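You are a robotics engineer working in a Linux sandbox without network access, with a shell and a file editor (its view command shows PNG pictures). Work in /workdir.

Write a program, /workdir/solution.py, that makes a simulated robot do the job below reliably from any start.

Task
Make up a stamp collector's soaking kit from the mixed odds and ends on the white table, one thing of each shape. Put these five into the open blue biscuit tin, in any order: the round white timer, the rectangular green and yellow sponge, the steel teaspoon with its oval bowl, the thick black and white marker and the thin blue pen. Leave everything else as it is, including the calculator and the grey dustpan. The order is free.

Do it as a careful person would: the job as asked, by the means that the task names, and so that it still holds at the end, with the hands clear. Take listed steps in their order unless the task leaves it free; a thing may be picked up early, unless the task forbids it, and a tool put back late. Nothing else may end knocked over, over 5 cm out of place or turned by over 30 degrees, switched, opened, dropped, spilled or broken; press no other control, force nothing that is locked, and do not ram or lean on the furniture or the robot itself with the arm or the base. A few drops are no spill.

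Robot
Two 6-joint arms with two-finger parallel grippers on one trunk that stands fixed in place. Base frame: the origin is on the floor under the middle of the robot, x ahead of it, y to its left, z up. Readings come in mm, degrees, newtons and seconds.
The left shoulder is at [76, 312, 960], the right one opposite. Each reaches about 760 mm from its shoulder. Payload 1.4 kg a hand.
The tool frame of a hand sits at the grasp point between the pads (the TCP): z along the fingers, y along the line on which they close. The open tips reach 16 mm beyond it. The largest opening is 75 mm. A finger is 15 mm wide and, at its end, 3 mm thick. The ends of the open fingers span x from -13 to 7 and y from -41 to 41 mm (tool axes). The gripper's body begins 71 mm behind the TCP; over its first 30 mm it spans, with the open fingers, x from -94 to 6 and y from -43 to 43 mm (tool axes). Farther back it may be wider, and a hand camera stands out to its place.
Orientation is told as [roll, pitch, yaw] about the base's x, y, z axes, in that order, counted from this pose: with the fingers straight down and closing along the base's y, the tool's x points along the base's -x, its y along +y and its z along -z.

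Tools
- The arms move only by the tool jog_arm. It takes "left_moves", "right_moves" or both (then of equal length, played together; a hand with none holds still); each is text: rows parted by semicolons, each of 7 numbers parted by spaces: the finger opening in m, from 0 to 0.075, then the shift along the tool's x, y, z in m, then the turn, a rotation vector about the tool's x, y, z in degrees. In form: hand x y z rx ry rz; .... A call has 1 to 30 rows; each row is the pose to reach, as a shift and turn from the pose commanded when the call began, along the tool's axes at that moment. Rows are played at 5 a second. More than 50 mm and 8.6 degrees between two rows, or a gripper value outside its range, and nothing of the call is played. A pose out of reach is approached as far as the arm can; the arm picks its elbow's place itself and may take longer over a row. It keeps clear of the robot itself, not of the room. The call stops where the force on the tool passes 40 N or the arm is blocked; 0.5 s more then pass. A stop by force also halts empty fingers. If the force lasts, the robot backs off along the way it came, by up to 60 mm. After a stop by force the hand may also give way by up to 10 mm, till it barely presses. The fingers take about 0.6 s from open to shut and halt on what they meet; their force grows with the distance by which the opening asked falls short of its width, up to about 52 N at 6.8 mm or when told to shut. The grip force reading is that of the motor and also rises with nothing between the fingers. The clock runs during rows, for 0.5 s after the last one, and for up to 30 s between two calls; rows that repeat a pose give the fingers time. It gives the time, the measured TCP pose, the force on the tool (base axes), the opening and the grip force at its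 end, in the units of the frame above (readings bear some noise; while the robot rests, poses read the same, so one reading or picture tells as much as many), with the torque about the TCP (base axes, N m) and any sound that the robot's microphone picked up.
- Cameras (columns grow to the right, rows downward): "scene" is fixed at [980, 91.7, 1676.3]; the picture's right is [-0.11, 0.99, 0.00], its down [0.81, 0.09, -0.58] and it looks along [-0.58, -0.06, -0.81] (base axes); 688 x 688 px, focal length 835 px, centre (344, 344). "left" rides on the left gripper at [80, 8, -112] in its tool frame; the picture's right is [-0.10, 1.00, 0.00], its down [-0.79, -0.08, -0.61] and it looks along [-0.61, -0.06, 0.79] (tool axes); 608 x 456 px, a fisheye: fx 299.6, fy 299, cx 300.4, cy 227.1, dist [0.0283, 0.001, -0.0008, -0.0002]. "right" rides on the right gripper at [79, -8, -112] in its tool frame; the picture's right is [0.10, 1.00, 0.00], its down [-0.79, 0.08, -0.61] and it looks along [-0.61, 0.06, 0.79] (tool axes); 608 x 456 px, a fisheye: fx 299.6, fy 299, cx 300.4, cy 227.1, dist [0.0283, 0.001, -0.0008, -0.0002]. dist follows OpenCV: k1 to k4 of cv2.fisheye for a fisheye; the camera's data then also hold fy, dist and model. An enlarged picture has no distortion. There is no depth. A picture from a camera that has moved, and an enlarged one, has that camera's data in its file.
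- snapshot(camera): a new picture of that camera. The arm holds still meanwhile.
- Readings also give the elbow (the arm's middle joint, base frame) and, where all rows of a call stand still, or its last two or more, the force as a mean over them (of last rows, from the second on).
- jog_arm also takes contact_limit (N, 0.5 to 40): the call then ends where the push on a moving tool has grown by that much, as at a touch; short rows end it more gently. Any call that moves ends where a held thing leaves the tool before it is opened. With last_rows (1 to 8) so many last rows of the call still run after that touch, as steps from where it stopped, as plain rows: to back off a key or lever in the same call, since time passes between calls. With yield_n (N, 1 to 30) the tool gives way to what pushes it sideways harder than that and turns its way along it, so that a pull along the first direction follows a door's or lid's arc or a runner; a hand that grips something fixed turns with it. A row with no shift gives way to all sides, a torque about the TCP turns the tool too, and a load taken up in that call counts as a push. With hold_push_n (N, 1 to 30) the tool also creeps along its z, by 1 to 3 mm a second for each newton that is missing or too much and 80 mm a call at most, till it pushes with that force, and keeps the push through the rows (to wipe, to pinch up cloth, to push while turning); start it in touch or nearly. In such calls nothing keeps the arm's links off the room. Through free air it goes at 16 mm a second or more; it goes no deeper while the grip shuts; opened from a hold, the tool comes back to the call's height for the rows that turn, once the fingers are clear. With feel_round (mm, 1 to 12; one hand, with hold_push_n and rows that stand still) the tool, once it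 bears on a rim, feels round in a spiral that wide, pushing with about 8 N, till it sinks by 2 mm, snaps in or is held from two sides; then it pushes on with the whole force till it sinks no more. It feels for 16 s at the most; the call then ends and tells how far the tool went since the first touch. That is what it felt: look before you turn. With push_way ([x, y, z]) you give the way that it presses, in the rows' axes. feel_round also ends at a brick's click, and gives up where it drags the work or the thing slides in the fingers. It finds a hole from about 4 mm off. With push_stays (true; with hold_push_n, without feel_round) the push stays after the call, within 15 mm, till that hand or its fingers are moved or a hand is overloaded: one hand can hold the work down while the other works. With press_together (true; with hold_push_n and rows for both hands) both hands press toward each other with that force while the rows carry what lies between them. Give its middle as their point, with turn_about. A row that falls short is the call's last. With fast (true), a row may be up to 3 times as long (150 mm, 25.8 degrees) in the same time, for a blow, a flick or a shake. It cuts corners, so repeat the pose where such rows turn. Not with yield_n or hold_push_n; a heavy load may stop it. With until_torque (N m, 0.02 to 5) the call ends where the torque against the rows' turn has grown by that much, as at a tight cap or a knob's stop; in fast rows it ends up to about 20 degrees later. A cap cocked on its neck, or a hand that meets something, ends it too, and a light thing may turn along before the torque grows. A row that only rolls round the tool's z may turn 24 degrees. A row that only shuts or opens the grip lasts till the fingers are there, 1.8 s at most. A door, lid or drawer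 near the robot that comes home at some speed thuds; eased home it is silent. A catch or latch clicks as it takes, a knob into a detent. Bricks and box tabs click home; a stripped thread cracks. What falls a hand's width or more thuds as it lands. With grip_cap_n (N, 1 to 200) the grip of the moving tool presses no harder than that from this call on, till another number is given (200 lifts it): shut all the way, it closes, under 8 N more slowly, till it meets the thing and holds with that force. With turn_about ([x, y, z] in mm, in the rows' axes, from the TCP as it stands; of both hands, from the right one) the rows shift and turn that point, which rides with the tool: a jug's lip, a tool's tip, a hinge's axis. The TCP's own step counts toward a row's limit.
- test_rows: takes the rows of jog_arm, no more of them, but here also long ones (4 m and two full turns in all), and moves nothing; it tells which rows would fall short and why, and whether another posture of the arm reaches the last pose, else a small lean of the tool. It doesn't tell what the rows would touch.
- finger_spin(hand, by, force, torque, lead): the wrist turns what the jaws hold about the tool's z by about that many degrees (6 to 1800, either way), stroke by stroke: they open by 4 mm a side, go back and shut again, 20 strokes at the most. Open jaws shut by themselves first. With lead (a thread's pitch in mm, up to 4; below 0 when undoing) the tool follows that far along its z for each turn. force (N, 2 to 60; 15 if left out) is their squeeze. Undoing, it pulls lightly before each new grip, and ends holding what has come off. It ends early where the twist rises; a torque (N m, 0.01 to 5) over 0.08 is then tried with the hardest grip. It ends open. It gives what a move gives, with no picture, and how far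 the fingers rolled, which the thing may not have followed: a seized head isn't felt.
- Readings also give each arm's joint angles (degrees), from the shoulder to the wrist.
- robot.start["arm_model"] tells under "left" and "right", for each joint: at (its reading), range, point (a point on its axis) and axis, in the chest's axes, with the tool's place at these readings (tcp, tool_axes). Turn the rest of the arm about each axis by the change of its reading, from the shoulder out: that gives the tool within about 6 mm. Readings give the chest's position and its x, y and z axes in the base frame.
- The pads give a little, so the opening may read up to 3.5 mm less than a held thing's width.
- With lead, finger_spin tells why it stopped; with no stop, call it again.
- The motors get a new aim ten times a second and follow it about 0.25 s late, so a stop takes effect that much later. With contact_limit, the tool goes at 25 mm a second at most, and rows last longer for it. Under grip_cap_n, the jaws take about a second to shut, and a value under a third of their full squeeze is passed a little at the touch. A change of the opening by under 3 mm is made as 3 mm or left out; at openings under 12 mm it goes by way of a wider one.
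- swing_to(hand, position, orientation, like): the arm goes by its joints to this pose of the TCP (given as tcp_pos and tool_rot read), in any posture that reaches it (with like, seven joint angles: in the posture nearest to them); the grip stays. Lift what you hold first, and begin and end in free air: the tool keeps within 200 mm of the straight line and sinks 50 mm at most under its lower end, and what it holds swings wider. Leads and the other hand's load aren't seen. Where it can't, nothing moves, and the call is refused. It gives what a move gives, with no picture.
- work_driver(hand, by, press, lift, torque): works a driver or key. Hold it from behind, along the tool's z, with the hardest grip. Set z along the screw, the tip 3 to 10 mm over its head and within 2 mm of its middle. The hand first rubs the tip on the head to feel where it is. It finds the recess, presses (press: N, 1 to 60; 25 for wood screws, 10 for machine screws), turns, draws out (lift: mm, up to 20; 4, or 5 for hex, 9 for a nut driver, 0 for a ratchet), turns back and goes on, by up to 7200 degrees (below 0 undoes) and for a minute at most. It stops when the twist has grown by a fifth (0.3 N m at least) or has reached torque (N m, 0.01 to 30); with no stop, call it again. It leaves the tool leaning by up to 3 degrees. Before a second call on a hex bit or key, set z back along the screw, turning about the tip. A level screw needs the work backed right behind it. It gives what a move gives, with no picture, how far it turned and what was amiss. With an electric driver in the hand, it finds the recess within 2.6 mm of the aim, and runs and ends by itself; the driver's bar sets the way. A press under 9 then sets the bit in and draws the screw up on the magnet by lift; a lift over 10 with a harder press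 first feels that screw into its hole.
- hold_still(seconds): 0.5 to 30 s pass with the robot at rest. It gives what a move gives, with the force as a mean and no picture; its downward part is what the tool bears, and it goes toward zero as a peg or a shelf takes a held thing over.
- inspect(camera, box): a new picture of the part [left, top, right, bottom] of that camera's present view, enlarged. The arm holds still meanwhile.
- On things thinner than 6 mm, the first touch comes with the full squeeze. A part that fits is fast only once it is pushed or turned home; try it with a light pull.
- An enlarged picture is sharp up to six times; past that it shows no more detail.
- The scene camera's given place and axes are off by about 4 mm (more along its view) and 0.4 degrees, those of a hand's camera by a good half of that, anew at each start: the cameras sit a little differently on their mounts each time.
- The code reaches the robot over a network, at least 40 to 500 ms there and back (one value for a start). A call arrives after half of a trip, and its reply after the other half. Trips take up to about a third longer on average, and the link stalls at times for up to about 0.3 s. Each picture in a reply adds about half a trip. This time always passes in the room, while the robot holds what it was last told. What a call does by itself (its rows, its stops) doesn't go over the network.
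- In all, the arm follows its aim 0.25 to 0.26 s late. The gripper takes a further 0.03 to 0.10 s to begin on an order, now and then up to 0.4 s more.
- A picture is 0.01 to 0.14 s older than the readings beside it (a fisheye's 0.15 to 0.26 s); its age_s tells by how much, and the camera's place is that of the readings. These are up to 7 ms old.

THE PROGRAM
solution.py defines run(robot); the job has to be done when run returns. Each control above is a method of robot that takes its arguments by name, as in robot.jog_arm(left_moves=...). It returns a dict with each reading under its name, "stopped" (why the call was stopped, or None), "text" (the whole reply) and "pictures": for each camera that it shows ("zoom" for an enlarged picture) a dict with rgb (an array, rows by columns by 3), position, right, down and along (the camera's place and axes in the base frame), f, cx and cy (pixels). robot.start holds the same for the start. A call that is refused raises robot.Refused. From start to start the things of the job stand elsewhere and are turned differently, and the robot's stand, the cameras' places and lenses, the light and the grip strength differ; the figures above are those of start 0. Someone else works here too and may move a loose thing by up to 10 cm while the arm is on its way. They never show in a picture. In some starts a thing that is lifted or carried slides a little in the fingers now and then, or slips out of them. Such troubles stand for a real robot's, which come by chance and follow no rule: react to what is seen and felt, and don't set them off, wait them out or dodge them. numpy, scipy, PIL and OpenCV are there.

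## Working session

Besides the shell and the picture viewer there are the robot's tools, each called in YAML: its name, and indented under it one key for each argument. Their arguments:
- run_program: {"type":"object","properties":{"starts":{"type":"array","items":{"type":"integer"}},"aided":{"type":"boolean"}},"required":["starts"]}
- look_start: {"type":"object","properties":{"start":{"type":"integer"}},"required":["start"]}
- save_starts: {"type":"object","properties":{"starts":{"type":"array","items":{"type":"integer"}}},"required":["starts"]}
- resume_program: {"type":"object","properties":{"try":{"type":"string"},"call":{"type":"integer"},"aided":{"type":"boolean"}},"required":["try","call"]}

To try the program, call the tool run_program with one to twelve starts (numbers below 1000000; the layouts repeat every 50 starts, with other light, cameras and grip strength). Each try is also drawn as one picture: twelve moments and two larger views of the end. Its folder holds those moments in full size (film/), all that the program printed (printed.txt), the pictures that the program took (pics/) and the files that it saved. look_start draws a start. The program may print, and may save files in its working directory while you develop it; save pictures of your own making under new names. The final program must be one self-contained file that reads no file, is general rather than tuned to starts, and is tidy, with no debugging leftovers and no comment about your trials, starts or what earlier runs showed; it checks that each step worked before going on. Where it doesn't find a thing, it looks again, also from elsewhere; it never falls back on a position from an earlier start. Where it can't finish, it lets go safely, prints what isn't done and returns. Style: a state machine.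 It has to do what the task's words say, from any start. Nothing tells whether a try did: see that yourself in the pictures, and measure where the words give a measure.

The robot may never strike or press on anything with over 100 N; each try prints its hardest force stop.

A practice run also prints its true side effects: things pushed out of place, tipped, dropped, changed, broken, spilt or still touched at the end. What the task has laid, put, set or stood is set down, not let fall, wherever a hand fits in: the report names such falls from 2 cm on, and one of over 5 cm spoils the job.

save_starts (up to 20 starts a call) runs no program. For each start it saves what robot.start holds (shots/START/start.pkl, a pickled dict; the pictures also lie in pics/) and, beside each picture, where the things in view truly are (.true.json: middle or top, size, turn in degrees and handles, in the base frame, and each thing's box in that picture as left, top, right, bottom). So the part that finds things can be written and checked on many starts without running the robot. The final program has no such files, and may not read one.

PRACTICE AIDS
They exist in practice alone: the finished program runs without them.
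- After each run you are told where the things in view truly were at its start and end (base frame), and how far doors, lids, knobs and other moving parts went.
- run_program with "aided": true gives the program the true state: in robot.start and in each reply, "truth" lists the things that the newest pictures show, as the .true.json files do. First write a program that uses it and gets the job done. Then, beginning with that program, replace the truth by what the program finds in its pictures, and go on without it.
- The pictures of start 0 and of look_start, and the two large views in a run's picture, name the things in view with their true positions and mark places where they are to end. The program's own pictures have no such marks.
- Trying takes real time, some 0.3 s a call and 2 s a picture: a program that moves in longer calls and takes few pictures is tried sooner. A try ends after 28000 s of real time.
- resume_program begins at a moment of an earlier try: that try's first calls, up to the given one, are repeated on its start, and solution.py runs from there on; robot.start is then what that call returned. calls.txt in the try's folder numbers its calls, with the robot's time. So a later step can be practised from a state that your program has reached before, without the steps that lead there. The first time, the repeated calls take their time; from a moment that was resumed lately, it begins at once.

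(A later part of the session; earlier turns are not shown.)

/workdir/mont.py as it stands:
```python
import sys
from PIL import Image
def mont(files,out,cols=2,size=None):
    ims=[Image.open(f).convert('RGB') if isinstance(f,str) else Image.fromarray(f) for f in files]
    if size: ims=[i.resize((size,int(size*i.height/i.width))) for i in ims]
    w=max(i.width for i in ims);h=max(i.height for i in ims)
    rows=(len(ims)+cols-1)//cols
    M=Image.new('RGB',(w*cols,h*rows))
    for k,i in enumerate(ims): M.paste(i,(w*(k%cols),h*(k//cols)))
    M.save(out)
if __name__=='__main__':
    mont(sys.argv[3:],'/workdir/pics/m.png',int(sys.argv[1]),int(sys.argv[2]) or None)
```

View /workdir/pics/m.png

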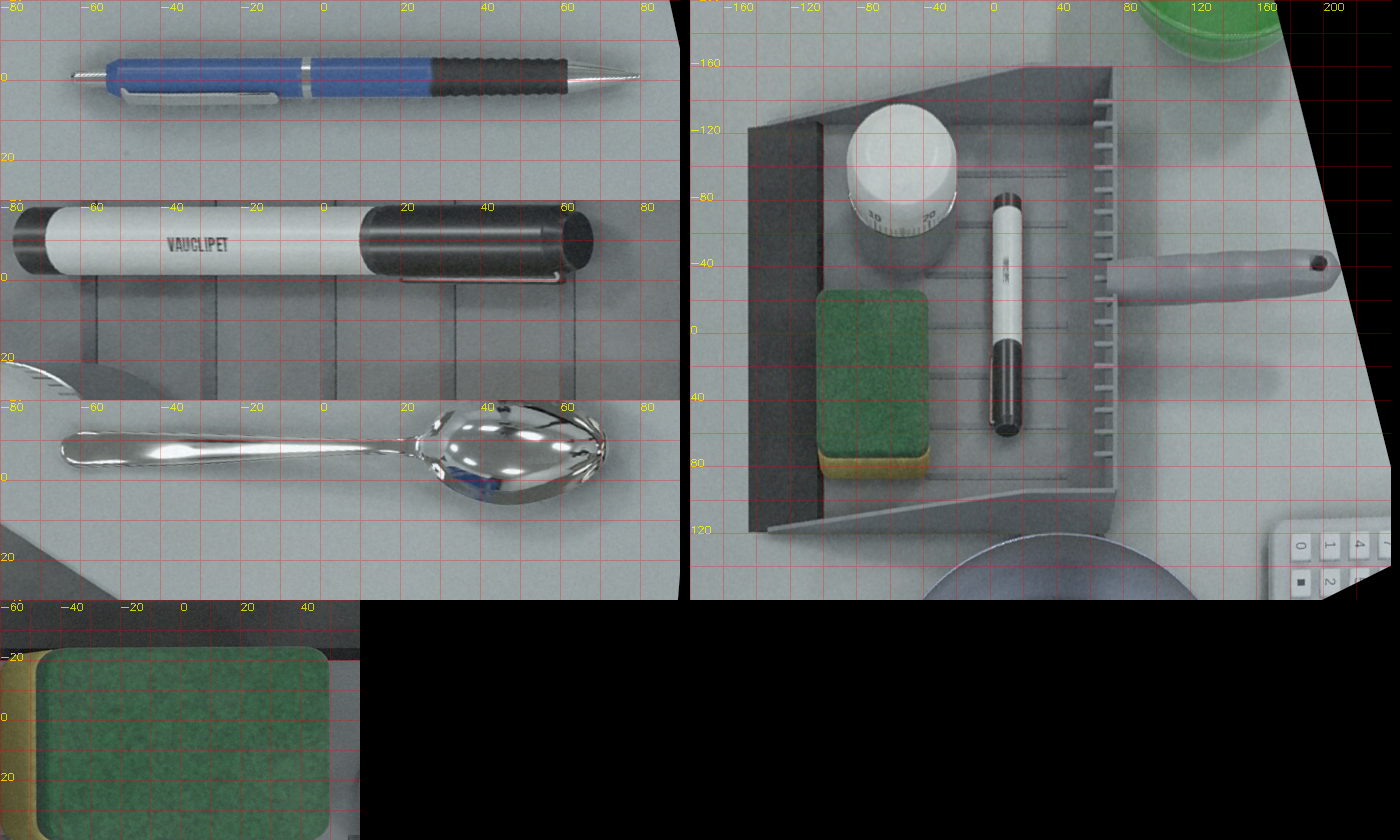

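View /workdir/pics/m2.png

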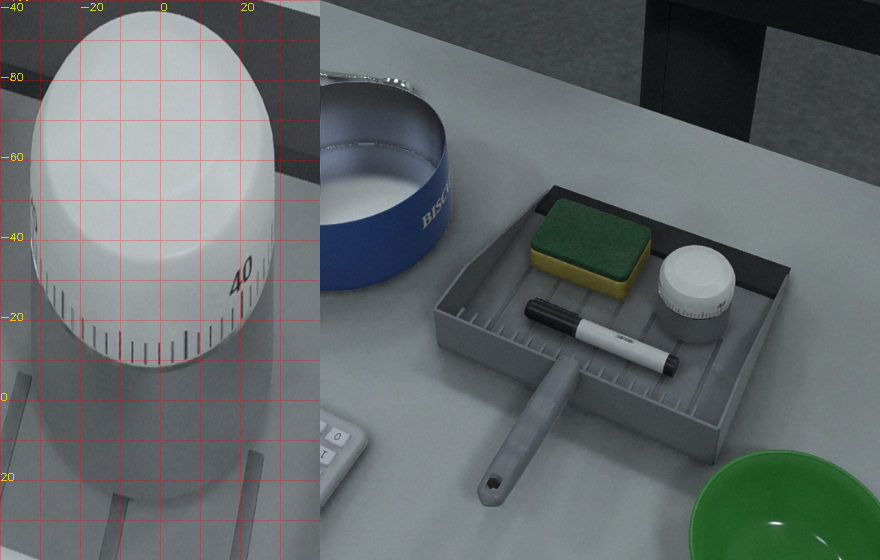

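```bash
mkdir -p /workdir/src; cd /workdir; cat > src/a_geom.py <<'E'
"""Puts the timer, sponge, teaspoon, marker and pen into the biscuit tin.

Lengths are in mm and angles in degrees, unless a name says otherwise. A pose is a 4 x 4 matrix.
"""
from collections import namedtuple
from dataclasses import dataclass
from functools import cached_property

import cv2
import numpy as np
from scipy.spatial.transform import Rotation

TABLE = 750.0
UP = np.array([0.0, 0.0, 1.0])
FINGERS_DOWN = np.diag([-1.0, 1.0, -1.0])
WORK_AREA = np.array([[230.0, -680.0], [860.0, 460.0]])


# ---------------------------------------------------------------- geometry

def unit(v):
    return v / np.maximum(np.linalg.norm(v, axis=-1, keepdims=True), 1e-9)


def pose(rotation, position):
    """One pose, or a stack of them."""
    position = np.asarray(position, float)
    out = np.zeros(position.shape[:-1] + (4, 4))
    out[..., :3, :3], out[..., :3, 3], out[..., 3, 3] = rotation, position, 1.0
    return out


def turn(axes, angles):
    return Rotation.from_euler(axes, angles, degrees=True).as_matrix()


def flat_pose(x, y, z, yaw):
    return pose(turn("z", yaw), [x, y, z])


def yaw_of(p):
    return np.degrees(np.arctan2(p[..., 1, 0], p[..., 0, 0]))


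def apply(p, points):
    return points @ np.swapaxes(p[..., :3, :3], -1, -2) + p[..., None, :3, 3]


def shifted(p, shift):
    return pose(p[..., :3, :3], p[..., :3, 3] + shift)


def nudged(p, twist):
    """The pose turned about its own origin (twist[:3]) and shifted (twist[3:]), in base axes."""
    return pose(Rotation.from_rotvec(twist[:3], degrees=True).as_matrix() @ p[:3, :3], p[:3, 3] + twist[3:])


def twist_between(a, b):
    return np.r_[Rotation.from_matrix(b[:3, :3] @ a[:3, :3].T).as_rotvec(degrees=True), b[:3, 3] - a[:3, 3]]


def grid(*axes):
    return np.stack(np.meshgrid(*axes, indexing="ij"), -1).reshape(-1, len(axes)).astype(float)


def ramp(value, low, high):
    return np.clip((value - low) / (high - low), 0.0, 1.0)


E
cat > src/b_shapes.py <<'E'
# ---------------------------------------------------------------- what the things look like

Part = namedtuple("Part", "points cue weight")


def lathe(*rings, stretch=1.0, at=0.0):
    """Rings (radius, height) about z."""
    a = np.linspace(0, 2 * np.pi, 60, endpoint=False)
    return np.vstack([np.c_[at + stretch * r * np.cos(a), r * np.sin(a), np.full_like(a, z)] for r, z in rings])


def rod(height, *rings):
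    """Rings (place along x, radius) about a level axis."""
    a = np.linspace(0, 2 * np.pi, 20, endpoint=False)
    return np.vstack([np.c_[np.full_like(a, x), r * np.cos(a), height + r * np.sin(a)] for x, r in rings])


def slab(length, width, corner, bottom, top):
    rings = lathe((corner, bottom), (corner, top))
    return rings + np.sign(rings + 1e-9) * [length / 2 - corner, width / 2 - corner, 0]


@dataclass(frozen=True, eq=False)
class Shape:
    """Convex coloured parts about the middle of the footprint, x along the length."""
    name: str
    parts: tuple
    size: tuple
    period: float  # the turn about z after which it looks the same; 0 for round things
    sure: float    # the least match that counts as having seen it


TIN = Shape("biscuit tin", (
    Part(lathe((97.5, 85)), "mouth", 1.0),
    Part(lathe((97.5, 0), (97.5, 84)), "blue", 1.0)), (196, 196, 85), 0, 0.5)
TIMER = Shape("timer", (
    Part(lathe((30.7, 35), (30.7, 46), (29.5, 52), (27, 56), (20, 60)), "light", 1.0),
    Part(lathe((29.5, 0), (30.5, 4), (30.5, 33)), "grey", 0.25)), (62, 62, 61), 0, 0.5)
SPONGE = Shape("sponge", (
    Part(slab(91, 61, 7, 25, 32), "green", 1.0),
    Part(slab(91, 61, 7, 1, 24), "yellow", 0.3)), (91, 61, 32), 180, 0.5)
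MARKER = Shape("marker", (
    Part(rod(9, (20, 9), (64, 9), (67.5, 7.5)), "dark", 1.0),
    Part(rod(9, (-58, 8.4), (20, 8.4)), "light", 0.7),
    Part(rod(9, (-67.5, 7.6), (-58, 8.2)), "dark", 0.5)), (135, 19, 18), 360, 0.5)
PEN = Shape("pen", (
    Part(rod(5, (-62, 3.5), (-58, 4.9), (19.5, 4.9)), "blue", 1.0),
    Part(rod(5, (19.5, 4.7), (53, 4.5)), "dark", 0.7)), (142, 11, 10), 360, 0.5)
SPOON = Shape("teaspoon", (
    Part(lathe((14.3, 8), stretch=1.66, at=46), "steel", 1.0),
    Part(np.array([[x, side * y, z] for side in (-1, 1) for x, y, z in
                   ((-70, 1.5, 3), (-67, 4, 3), (-58, 4.5, 4), (21, 2, 10))]), "steel", 1.0)), (140, 29, 14), 360, 0.5)
PAN = Shape("dustpan", (
    Part(np.array([[x, side * 121.0, z] for side in (-1, 1) for x, z in ((-154, 1), (-110, 3))]), "dark", 0.6),
    Part(np.array([[x, side * 121.0, z] for side in (-1, 1) for x, z in
                   ((-154, 1), (10, 50), (66, 50), (62, 0))]), "tray", 1.0)), (343, 245, 64), 360, 0.5)
FUNNEL = Shape("jar with funnel", (
    Part(lathe((43, 141), (38, 112)), "teal", 1.0),), (124, 124, 145), 0, 0.5)


E
cat > src/c_vision.py <<'E'
# ---------------------------------------------------------------- seeing

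class View:
    """A picture, the pose of its camera, and maps of how well each pixel suits each colour cue."""

    def __init__(self, picture, camera=None):
        self.picture = picture
        self.camera = self.told_pose(picture) if camera is None else camera
        self.eye = self.camera[:3, 3]
        rgb = cv2.GaussianBlur(picture["rgb"].astype(np.float32), (0, 0), 0.7)
        level = rgb.sum(2)
        self.open = cv2.erode((cv2.blur(level, (5, 5)) > 24).astype(np.float32), np.ones((5, 5)))
        white = np.median(rgb[level > np.percentile(level, 65)], axis=0)
        self.red, self.green, self.blue = np.moveaxis(np.log((rgb / white + 0.06) / 1.06), 2, 0)
        self.tone = np.ascontiguousarray(self.red)

    @staticmethod
    def told_pose(picture):
        u, _, vt = np.linalg.svd(np.c_[picture["right"], picture["down"], picture["along"]])
        return pose(u @ vt, picture["position"])

    @cached_property
    def cues(self):
        red, green, blue = self.red, self.green, self.blue
        light = (red + green + blue) / 3
        plain = ramp(np.maximum(abs(blue - green), abs(red - green)), 0.4, 0.2)
        window = int(np.clip(55 / self.pixel_size(np.r_[self.eye[:2], TABLE]) / 2.4, 7, 60)) * 2 + 1
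        around = cv2.medianBlur((255 * ramp(light, -2.0, 0.5)).astype(np.uint8), window) * np.float32(2.5 / 255) - 2.0
        odd = cv2.morphologyEx(abs(light - around), cv2.MORPH_CLOSE, np.ones((window // 10 * 2 + 1,) * 2))
        blueness = ramp(np.minimum(blue - green, (blue - red) / 2), 0.1, 0.36)
        return {
            "blue": blueness,
            "green": ramp(green - np.maximum(red, blue), 0.05, 0.3),
            "yellow": ramp(np.minimum(red, green) - blue, 0.15, 0.55),
            "teal": ramp(np.minimum(green, blue) - red, 0.15, 0.45) * ramp(blue - green, 0.35, 0.22),
            "dark": ramp(light, -0.75, -1.25) * plain,
            "tray": ramp(light, -0.2, -0.55) * plain,
            "steel": ramp(odd, 0.04, 0.24),
            "light": ramp(light, -0.6, -0.3) * plain,
            "grey": ramp(light, -0.25, -0.5) * plain,
            "mouth": 1 - blueness,
            "table": ramp(light, -0.55, -0.4) * ramp(odd, 0.16, 0.08) * plain,
        }

    def pixel_size(self, point):
        return np.linalg.norm(point - self.eye) / self.picture["f"]

    def project(self, points):
        p = self.picture
        q = (points - self.eye) @ self.camera[:3, :3]
        if p.get("model") == "fisheye":
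            radius = np.hypot(q[..., 0], q[..., 1]) + 1e-9
            angle = np.minimum(np.arctan2(radius, q[..., 2]), 1.6)
            scale = angle * (1 + sum(k * angle ** (2 * i + 2) for i, k in enumerate(p["dist"]))) / radius
        else:
            scale = 1 / np.maximum(q[..., 2], 1e-3)
        return np.stack([p["cx"] - 0.5 + p["f"] * scale * q[..., 0],
                         p["cy"] - 0.5 + p.get("fy", p["f"]) * scale * q[..., 1]], -1).astype(np.float32)

    def block(self, points, margin=5):
        """Leaves out what a convex body hides."""
        hull = cv2.convexHull(np.clip(self.project(points), -5000, 5000).astype(np.int32))
        cv2.fillConvexPoly(self.open, hull, 0.0)
        cv2.polylines(self.open, [hull], True, 0.0, 2 * margin)

    @staticmethod
    def read(image, pixels):
        return cv2.remap(image, pixels, None, cv2.INTER_LINEAR)


SHADED_CUES = ("light", "grey", "mouth")
Outline = namedtuple("Outline", "part points normals")
Sighting = namedtuple("Sighting", "pose rows gaps match shown")


def edge_strength(cue, inner, outer, inner_tone, outer_tone):
    """How much a step from inside to outside looks like the border of a part with this cue."""
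    if cue in SHADED_CUES:
        step = abs(inner_tone - outer_tone)
        return inner * step / (step + 0.08)
    return inner - outer


def outlines(shape, at, eye, spacing):
    """Points on the visible border of each part, with outward normals square to the line of sight."""
    clouds = [apply(at, part.points) for part in shape.parts]
    ahead = unit(np.vstack(clouds).mean(0) - eye)
    across = unit(np.cross(ahead, [0.31, 0.83, 0.47]))
    axes = np.c_[across, np.cross(ahead, across), ahead]
    depth = np.linalg.norm(clouds[0].mean(0) - eye)

    def flatten(points):
        q = (points - eye) @ axes
        return (depth * q[:, :2] / np.maximum(q[:, 2:], 1.0)).astype(np.float32)

    order = np.argsort([np.linalg.norm(cloud.mean(0) - eye) for cloud in clouds])
    found, nearer = [], []
    for i in range(len(clouds)) if shape is PAN else order:
        flat = flatten(clouds[i])
        loop = cv2.convexHull(flat, returnPoints=False).ravel()
        corners = clouds[i][np.r_[loop, loop[0]]]
        run = np.r_[0, np.cumsum(np.linalg.norm(np.diff(flat[np.r_[loop, loop[0]]], axis=0), axis=1))]
        count = int(np.clip(run[-1] / spacing, 8, 300 / spacing))
        along = (np.arange(count) + 0.5) * run[-1] / count
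        points = np.stack([np.interp(along, run, corners[:, k]) for k in range(3)], 1)
        side = np.searchsorted(run, along) - 1
        normals = unit(np.cross(corners[side + 1] - corners[side], points - eye))
        normals *= np.sign(np.sum(normals * (points - clouds[i].mean(0))))
        keep = np.ones(count, bool)
        for hull in nearer:
            keep &= [cv2.pointPolygonTest(hull, tuple(p), True) < 0 for p in flatten(points - 1.5 * normals).tolist()]
        nearer.append(flat[loop])
        if keep.sum() >= 3:
            found.append(Outline(shape.parts[i], points[keep], normals[keep]))
    return found


def candidates(view, shape, area, base, yaws, count):
    """The level poses on a surface at height base whose outline suits the picture best."""
    cell = 3.0 if shape.size[1] > 100 else 2.0
    pad = int(1.3 * shape.size[0] / 2 / cell + shape.size[2] / cell) + 6
    height = base + shape.parts[0].points[:, 2].mean()
    tiles = np.ceil((area[1] - area[0]) / (400 if shape.period else 130)).astype(int)
    extent = (area[1] - area[0]) / tiles
    nx, ny = np.ceil(extent / cell).astype(int)
    found = []
    for corner in area[0] + grid(range(tiles[0]), range(tiles[1])) * extent:
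        middle = corner + extent / 2
        spots = corner + cell * grid(range(-pad, nx + pad), range(-pad, ny + pad))
        pixels = view.project(np.c_[spots, np.full(len(spots), height)]).reshape(nx + 2 * pad, ny + 2 * pad, 2)
        seen = view.read(view.open, pixels) > 0.99
        if not seen.any():
            continue
        maps = {part.cue: np.where(seen, view.read(view.cues[part.cue], pixels), np.nan) for part in shape.parts}
        tone = view.read(view.tone, pixels)

        def windows(points):
            spot = view.eye[:2] + (points[:, :2] - view.eye[:2]) * (view.eye[2] - height) / (view.eye[2] - points[:, 2:])
            cells = np.clip(np.round((spot - middle) / cell).astype(int) + pad, 0, 2 * pad)
            return [np.s_[i:i + nx, j:j + ny] for i, j in cells]

        best, best_yaw = np.zeros((nx, ny), np.float32), np.zeros((nx, ny))
        for yaw in yaws:
            score, weights = np.zeros((nx, ny), np.float32), 0.0
            for part, points, normals in outlines(shape, flat_pose(*middle, base, yaw), view.eye, 9.0):
                inset = min(2.5 * cell, 0.35 * np.ptp(part.points[:, 1]))
                total, image = np.zeros((nx, ny), np.float32), maps[part.cue]
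                for i, o in zip(windows(points - inset * normals), windows(points + 2.2 * cell * normals)):
                    total += np.fmax(edge_strength(part.cue, image[i], image[o], tone[i], tone[o]), 0)
                score += part.weight * np.sqrt(total / len(points))
                weights += part.weight
            score /= weights
            best_yaw[score > best] = yaw
            best = np.maximum(best, score)
        peaks = np.argwhere((best == cv2.dilate(best, np.ones((11, 11)))) & (best > 0.35))
        found += [(best[i, j], flat_pose(*(corner + cell * np.array([i, j])), base, best_yaw[i, j])) for i, j in peaks]
    return [p for _, p in sorted(found, key=lambda item: -item[0])[:count]]


def edges(view, outline, reach):
    """For each outline point: how far outward the border lies, how clear it is, and whether it is in view."""
    part, points, normals = outline
    step = max(0.5 * view.pixel_size(points.mean(0)), 0.35)
    half = int(np.ceil(reach / step)) + 4
    offsets = step * np.arange(-half, half + 1)
    pixels = view.project(points[:, None] + offsets[:, None] * normals[:, None])
    cue, tone, seen = (view.read(image, pixels) for image in (view.cues[part.cue], view.tone, view.open))
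    strength = edge_strength(part.cue, cue[:, :-6], cue[:, 6:], tone[:, :-6], tone[:, 6:])
    strength = np.maximum(strength, 0) * (np.minimum(seen[:, :-6], seen[:, 6:]) > 0.99)
    offsets = offsets[3:-3]
    peak = np.argmax(strength * np.exp(-0.3 * (offsets / reach) ** 2), 1)
    top = strength[np.arange(len(points)), peak]
    near = np.maximum(strength - 0.75 * top[:, None], 0) * (abs(offsets - offsets[peak, None]) < 3.5 * step) + 1e-9
    return (near * offsets).sum(1) / near.sum(1), top, seen[:, half - 3:half + 4].min(1) > 0.99


def fit(view, shape, guess, spread):
    """Moves a pose until the shape's outline lies on the picture's edges; spread is the prior of its twist."""
    at = guess
    pixel = view.pixel_size(guess[:3, 3])
    noise = max(0.6 * pixel, 0.5)
    for reach in (9.0, 7.0, 5.0, 4.0, 3.0, 2.5, 2.5):
        rows, gaps, match, weights, shown = [], [], 0.0, 1e-9, []
        for outline in outlines(shape, at, view.eye, 3.0):
            part, points, normals = outline
            gap, strength, seen = edges(view, outline, max(min(reach, 0.6 * np.ptp(part.points[:, 1])), 1.5 * pixel))
            trust = ramp(strength, 0.2, 0.55) * seen
            root = np.sqrt(part.weight * trust / (1 + (gap / max(reach / 2.5, noise)) ** 2))
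            rows.append(root[:, None] * np.c_[np.radians(np.cross(points - at[:3, 3], normals)), normals])
            gaps.append(root * gap)
            match += part.weight * np.sqrt(np.sum(trust * ramp(abs(gap), 2 * noise + 1, noise + 0.5)) * seen.mean() / len(gap))
            weights += part.weight * seen.mean()
            shown += list(seen)
        if not rows:
            return Sighting(at, np.zeros((0, 6)), np.zeros(0), 0.0, 0.0)
        rows, gaps = np.vstack(rows) / (2.5 * noise), np.concatenate(gaps) / (2.5 * noise)
        prior = np.diag(1 / np.square(spread))
        move = np.linalg.solve(rows.T @ rows + prior, rows.T @ gaps + prior @ twist_between(at, guess))
        at = nudged(at, move)
    return Sighting(at, rows, gaps - rows @ move, (match / weights) ** 2, float(np.mean(shown)))


E
cat > lib.py <<'E'
import glob,pickle,json,time,sys
for f in sorted(glob.glob('/workdir/src/[a-z]_*.py')): exec(compile(open(f).read(),f,'exec'))
np.set_printoptions(suppress=True,linewidth=200,precision=1)
NAMES={'biscuit tin':TIN,'kitchen timer':TIMER,'sponge':SPONGE,'marker pen':MARKER,'pen':PEN,'teaspoon':SPOON,'dustpan':PAN,'funnel':FUNNEL}
def truth_poses(things):
    T={}
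    for t in things:
        s=NAMES.get(t['name'])
        if s is None: continue
        c=t.get('centre',t.get('top'))
        if s is SPONGE:
            k=np.array(t['corners']); e=k[1]-k[0]
            if np.linalg.norm(e)<75: e=k[2]-k[1]
            T[s]=flat_pose(c[0],c[1],t['top_z']-32,np.degrees(np.arctan2(e[1],e[0])))
        elif s is PAN:
            y=t['yaw']+180; T[s]=flat_pose(c[0]-18*np.cos(np.radians(y)),c[1]-18*np.sin(np.radians(y)),750,y)
        elif s in (TIN,FUNNEL): T[s]=flat_pose(c[0],c[1],750,0)
        else: T[s]=flat_pose(c[0],c[1],{MARKER:c[2]-9,TIMER:c[2]-17}.get(s,t['foot_top_z'][0]),t['yaw'])
    return T
def start_truth(s):
    th=[]
    for c in ['left','right','scene']: th+=json.load(open(f'/workdir/shots/{s}/pics/000_{c}.true.json'))['things']
    T=truth_poses(th)
    if PAN not in T: T[PAN]=flat_pose(*T[MARKER][:2,3],750,0)
    return T
def draw(im,view,shape,at,col=(255,0,0),k=1):
    for part,p,n in outlines(shape,at,view.eye,3.0):
        for u,v in view.project(p): cv2.circle(im,(int(round((u+.5)*k-.5)),int(round((v+.5)*k-.5))),0,col,-1)
E
cat > test_scene.py <<'E'
from lib import *
ims=[]
for s in map(int,sys.argv[1:]):
    st=pickle.load(open(f'shots/{s}/start.pkl','rb'));T=start_truth(s)
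    v=View(st['pictures']['scene']);im=v.picture['rgb'].copy();o=f'{s:2d}';t0=time.time()
    for sh in [TIN,TIMER,SPONGE,MARKER,PEN,SPOON,PAN,FUNNEL]:
        yaws=np.arange(0,sh.period,6.) if sh.period else [0]
        base=754 if sh in (TIMER,SPONGE,MARKER) else 750
        S=[fit(v,sh,c,[1,1,20,20,20,1]) for c in candidates(v,sh,WORK_AREA,base,yaws,5)]
        S.sort(key=lambda x:-x.match*min(1,x.shown/0.6))
        if not S: o+=f' | {sh.name[:4]} none';continue
        b=S[0];draw(im,v,sh,b.pose)
        oth=max([x.match*min(1,x.shown/0.6) for x in S if np.linalg.norm(x.pose[:3,3]-b.pose[:3,3])>25]+[0])
        e=np.linalg.norm(b.pose[:2,3]-T[sh][:2,3]) if sh in T else -1
        o+=f' | {sh.name[:4]} {b.match:.2f}/{oth:.2f} {e:3.0f}'+('!' if e>20 else ' ')
    print(o,'%.1fs'%(time.time()-t0),flush=True);ims.append(im)
from mont import mont
mont(ims[:4],'pics/m.png',2)
E
python3 test_scene.py 0 3 14 18
```

```text
 0 | bisc 0.77/0.25   4  | time 0.93/0.38   5  | spon 0.96/0.18   4  | mark 0.90/0.39   4  | pen 0.86/0.32   3  | teas 0.52/0.37   3  | dust 0.45/0.37   4  | jar  0.47/0.07  -1  3.7s
 3 | bisc 0.74/0.21   6  | time 0.81/0.61   5  | spon 0.89/0.29   4  | mark 0.70/0.39   7  | pen 0.65/0.44   6  | teas 0.46/0.44 449! | dust 0.39/0.27   7  | jar  0.36/0.00  -1  4.0s
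14 | bisc 0.49/0.30  13  | time 0.97/0.48  10  | spon 0.98/0.15  11  | mark 0.90/0.39  13  | pen 0.74/0.42  17  | teas 0.62/0.54 347! | dust 0.33/0.23  13  | jar  0.34/0.00  -1  4.1s
18 | bisc 0.84/0.38   3  | time 0.90/0.61   6  | spon 0.99/0.17   9  | mark 0.95/0.40  10  | pen 0.92/0.37   8  | teas 0.54/0.53  82! | dust 0.44/0.39 509! | jar  0.57/0.00  -1  3.6s
```

View /workdir/pics/m.png

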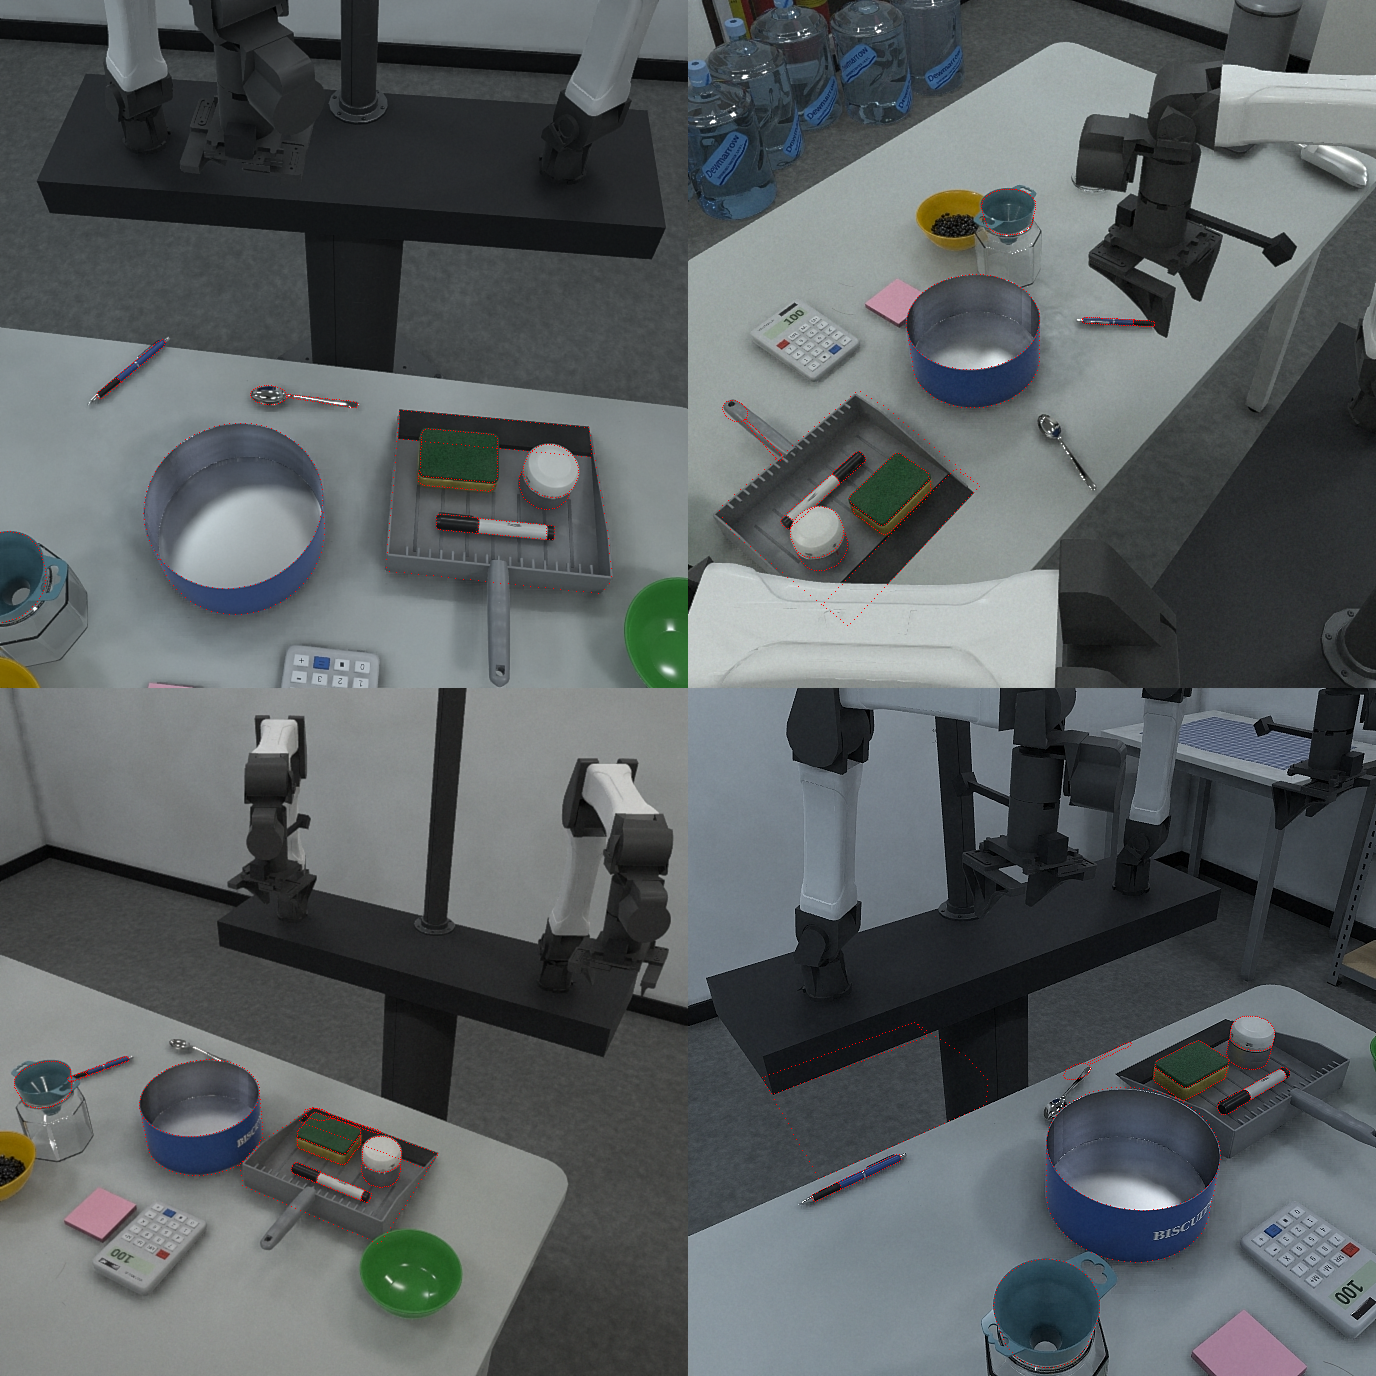

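```bash
cd /workdir; cat > src/d_body.py <<'E'
# ---------------------------------------------------------------- the gripper's form, in tool axes

# Cuts through a finger from its tip to its root: z, the x of its slanted edge, its thickness.
FINGER = np.array([(16, -7, 3), (-11, -30, 7), (-24, -42, 12), (-34, -53, 15.5), (-44, -69, 19), (-54, -96, 23), (-68, -96, 23)])
FINGER_BACK = 7.0
HOUSING = grid((-94, 7), (-43, 43), (-84, -62))


def finger_bodies(gap):
    """Each finger as convex pieces."""
    return [np.array([(x, side * (gap / 2 + y), z) for z, edge, thick in FINGER[i:i + 2]
                      for x in (edge, FINGER_BACK) for y in (0, thick)])
            for side in (-1, 1) for i in range(len(FINGER) - 1)]


def hand_bodies(gap):
    """The parts of a hand that its own camera sees."""
    slides = grid((-96, 7), (-gap / 2 - 23, gap / 2 + 23), (-68, -60))
    return finger_bodies(gap) + [HOUSING, slides, grid((-72, -16), (-30, 30), (-170, -84))]


def read_pose(reply, side):
    return pose(turn("xyz", reply[f"{side}_tool_rot"]) @ FINGERS_DOWN, reply[f"{side}_tcp_pos"])


E
cat > handerr.py <<'E'
from lib import *
def hand_view(pic,reply,h,err=np.zeros(6)):
    tool=read_pose(reply,h); cam=View.told_pose(pic); true=nudged(tool,err)
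    v=View(pic,true@np.linalg.inv(tool)@cam)
    for b in hand_bodies(reply[h+'_finger_gap']): v.block(apply(true,b))
    return v,true
def solve_err(pic,reply,h,T,err):
    for it in range(3):
        v,true=hand_view(pic,reply,h,err);A=[];b=[];used=[]
        for sh,p in T.items():
            if sh in (SPOON,PAN,FUNNEL): continue
            w=35 if it==0 else 8
            C=candidates(v,sh,np.array([p[:2,3]-w,p[:2,3]+w]),p[2,3],[yaw_of(p)+d for d in ((-5,0,5) if sh.period else (0,))],2)
            S=[fit(v,sh,c,[4,4,8,15,15,8]) for c in C]
            S=[s for s in S if s.match>0.45 and s.shown>0.5]
            if not S: continue
            s=max(S,key=lambda s:s.match);used.append((sh,s))
            d=twist_between(s.pose,p)
            if not sh.period: d[:3]=np.degrees(np.cross(s.pose[:3,2],UP)); 
            arm=s.pose[:3,3]-true[:3,3]
            G=np.eye(6);G[3:,:3]=np.radians(np.cross(np.eye(3),arm).T)
            A.append(-s.rows@G);b.append(s.gaps-s.rows@d)
        if not A: return err,np.ones(6)*99,used,v
        A=np.vstack(A);b=np.concatenate(b);P=np.diag(1/np.array([5,5,5,15,15,15.])**2)
        Hh=A.T@A+P;x=np.linalg.solve(Hh,A.T@b-P@err);tool=read_pose(reply,h)
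        err=twist_between(tool,nudged(true,x))
    return err,np.sqrt(np.diag(np.linalg.inv(Hh))),used,hand_view(pic,reply,h,err)[0]
if __name__=='__main__':
  ims=[];out=[]
  for run in sys.argv[1:]:
    log=pickle.load(open(run+'/log.pkl','rb'));print(run);last={'left':np.zeros(6),'right':np.zeros(6)}
    for e in log:
        if e[0]!='snap': continue
        h=e[1];r=e[2];pic=e[3]['pictures'][h];T=truth_poses(e[3]['truth'])
        err,sd,used,v=solve_err(pic,r,h,T,last[h])
        M=read_pose(r,h)[:3,:3];q=np.array(r[h+'_joint angles'])[[0,1,3,4,5,6]]
        if sd[:3].max()<1: last[h]=err
        out.append((run,h,q,err,sd,M,np.array(r[h+'_tcp_pos'])))
        print(h[0],q.astype(int),'w',err[:3],'wtool',M.T@err[:3],'t',err[3:],'sd %.1f %.1f'%(sd[:3].max(),sd[3:].max()),''.join(s.name[0]+'%d'%(10*x.match) for s,x in used))
        im=pic['rgb'].copy();im[v.open<.5]//=2
        for sh,p in T.items(): draw(im,v,sh,p)
        ims.append(im)
  pickle.dump(out,open('errs.pkl','wb'))
  from mont import mont
  mont(ims[1::8][:6],'pics/m.png',3)
E
python3 handerr.py runs/004_start10 | awk 'NR%2==0'
```

```text
r [22 46 49 66 90  0] w [ 0.9  5.2 -1.3] wtool [-2.2  4.5  2.2] t [-4.8 -4.1 -2.4] sd 0.2 0.6 t9b7s9m7
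r [12 43 62 51 90  0] w [ 2.   4.8 -1.4] wtool [-2.3  4.3  2.4] t [-6.6 -3.6 -1.5] sd 0.2 0.6 t8b7s8m7
r [12 35 64 52 90  0] w [ 1.9  4.5 -0.6] wtool [-2.2  4.   1.8] t [-4.7 -1.2 -4.3] sd 0.2 0.7 t8b7s9m7
r [12 41 56 65 89  0] w [ 2.   4.4 -1.7] wtool [-2.3  3.9  2.5] t [-4.2 -4.2  1.5] sd 0.2 0.8 t8b7s9m7
r [19 44 54 76 89  0] w [ 1.5  5.1 -2.5] wtool [-2.9  4.3  2.8] t [-0.4 -4.2  0.8] sd 0.4 1.1 t9b7s9p9
r [19 39 55 62 90  0] w [ 1.3  4.9 -1.1] wtool [-2.2  4.2  2.1] t [-4.  -2.7 -3.2] sd 0.2 0.7 t9b7s9m7
r [ 27  31  85  47  91 -66] w [ 0.6  5.5 -2.5] wtool [-5.2 -0.2  3.1] t [-5.2 -9.1 -6.2] sd 0.2 0.9 b7s9
r [12 34 70 60 90  0] w [ 1.8  4.4 -1.2] wtool [-2.3  3.9  1.9] t [-6.2 -0.5 -0.2] sd 0.2 0.9 t8b8s9m7p9
r [13 38 68 43 90  0] w [ 1.9  4.5 -0.8] wtool [-2.1  4.   2.1] t [-4.3 -6.1 -4.5] sd 0.2 0.5 t8b7s8m7
r [14 36 81 30 87 53] w [ 2.1  4.5 -0.4] wtool [1.5 4.2 2.2] t [-3.  -7.6 -6.4] sd 0.2 0.6 b6m8p6
r [15 43 62 68 89  0] w [ 1.2  4.2 -1.9] wtool [-2.1  3.7  2.1] t [-4.3 -0.4  1.7] sd 0.8 2.0 t8s9p9
r [19 36 66 57 90  0] w [ 1.2  5.  -1.5] wtool [-2.1  4.4  2.4] t [-5.3 -5.3 -3. ] sd 0.2 0.7 t8b7s9m7
l [26 35 82 19 90  0] w [-0.4 -0.1 -1.9] wtool [ 1.5 -0.3  1.2] t [-8.2  7.9  6.9] sd 2.7 10.1 b8
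l [24 36 71 47 90  0] w [-1.7 -0.4 -1.2] wtool [ 1.8 -1.1  0.5] t [-2.9  1.1 -0. ] sd 0.2 0.6 t8b8s9p6
l [27 45 50 61 90  0] w [-2.  -0.7 -0.9] wtool [ 1.7 -1.5  0.3] t [-1.3  3.9 -0.5] sd 0.2 0.5 t8b8s9p6
l [21 34 74 49 88 47] w [-1.8 -0.7 -1.6] wtool [2.2 0.5 1. ] t [-3.4  1.8  0.4] sd 0.2 0.6 t9b8s9m6
l [27 38 71 52 90  4] w [-2.  -0.5 -1. ] wtool [ 1.9 -1.2  0.5] t [ 2.   3.4 -0.6] sd 0.2 0.6 t8b8s9p6
l [24 49 40 56 90  0] w [-0.9 -0.6 -1. ] wtool [ 1.1 -0.9  0.5] t [-6.9  1.6  3.1] sd 0.2 1.1 b8m7p5
l [28 45 53 65 90  0] w [-1.9 -0.3 -0.8] wtool [ 1.7 -1.2  0.4] t [-1.5  3.2 -2. ] sd 0.2 0.6 t8b8s9p6
l [ 22  41  64  40  90 -21] w [-1.5  0.1 -1.3] wtool [ 1.6 -1.2  0.3] t [-3.   0.4  0.2] sd 0.2 0.6 b8s9m7p5
l [28 38 64 62 90  0] w [-2.7 -2.1 -0.9] wtool [ 1.5 -3.2  0.6] t [-4.6  5.1 -5.9] sd 0.5 1.3 t8s9p6
l [22 35 76 50 90  0] w [-2.9 -2.5 -1.5] wtool [ 2.1 -3.4  0.9] t [-6.   2.2 -5.3] sd 0.5 1.0 t8s9p6
l [27 46 57 55 90  0] w [-1.8 -0.5 -1.3] wtool [ 1.8 -1.3  0.7] t [-3.   1.5 -0.4] sd 0.2 0.4 t8b8s9p6
l [22 41 58 48 90  0] w [-0.9 -0.7 -0.9] wtool [ 1.  -1.   0.5] t [-7.6  1.2  4.3] sd 0.2 1.3 b8m5p4
```

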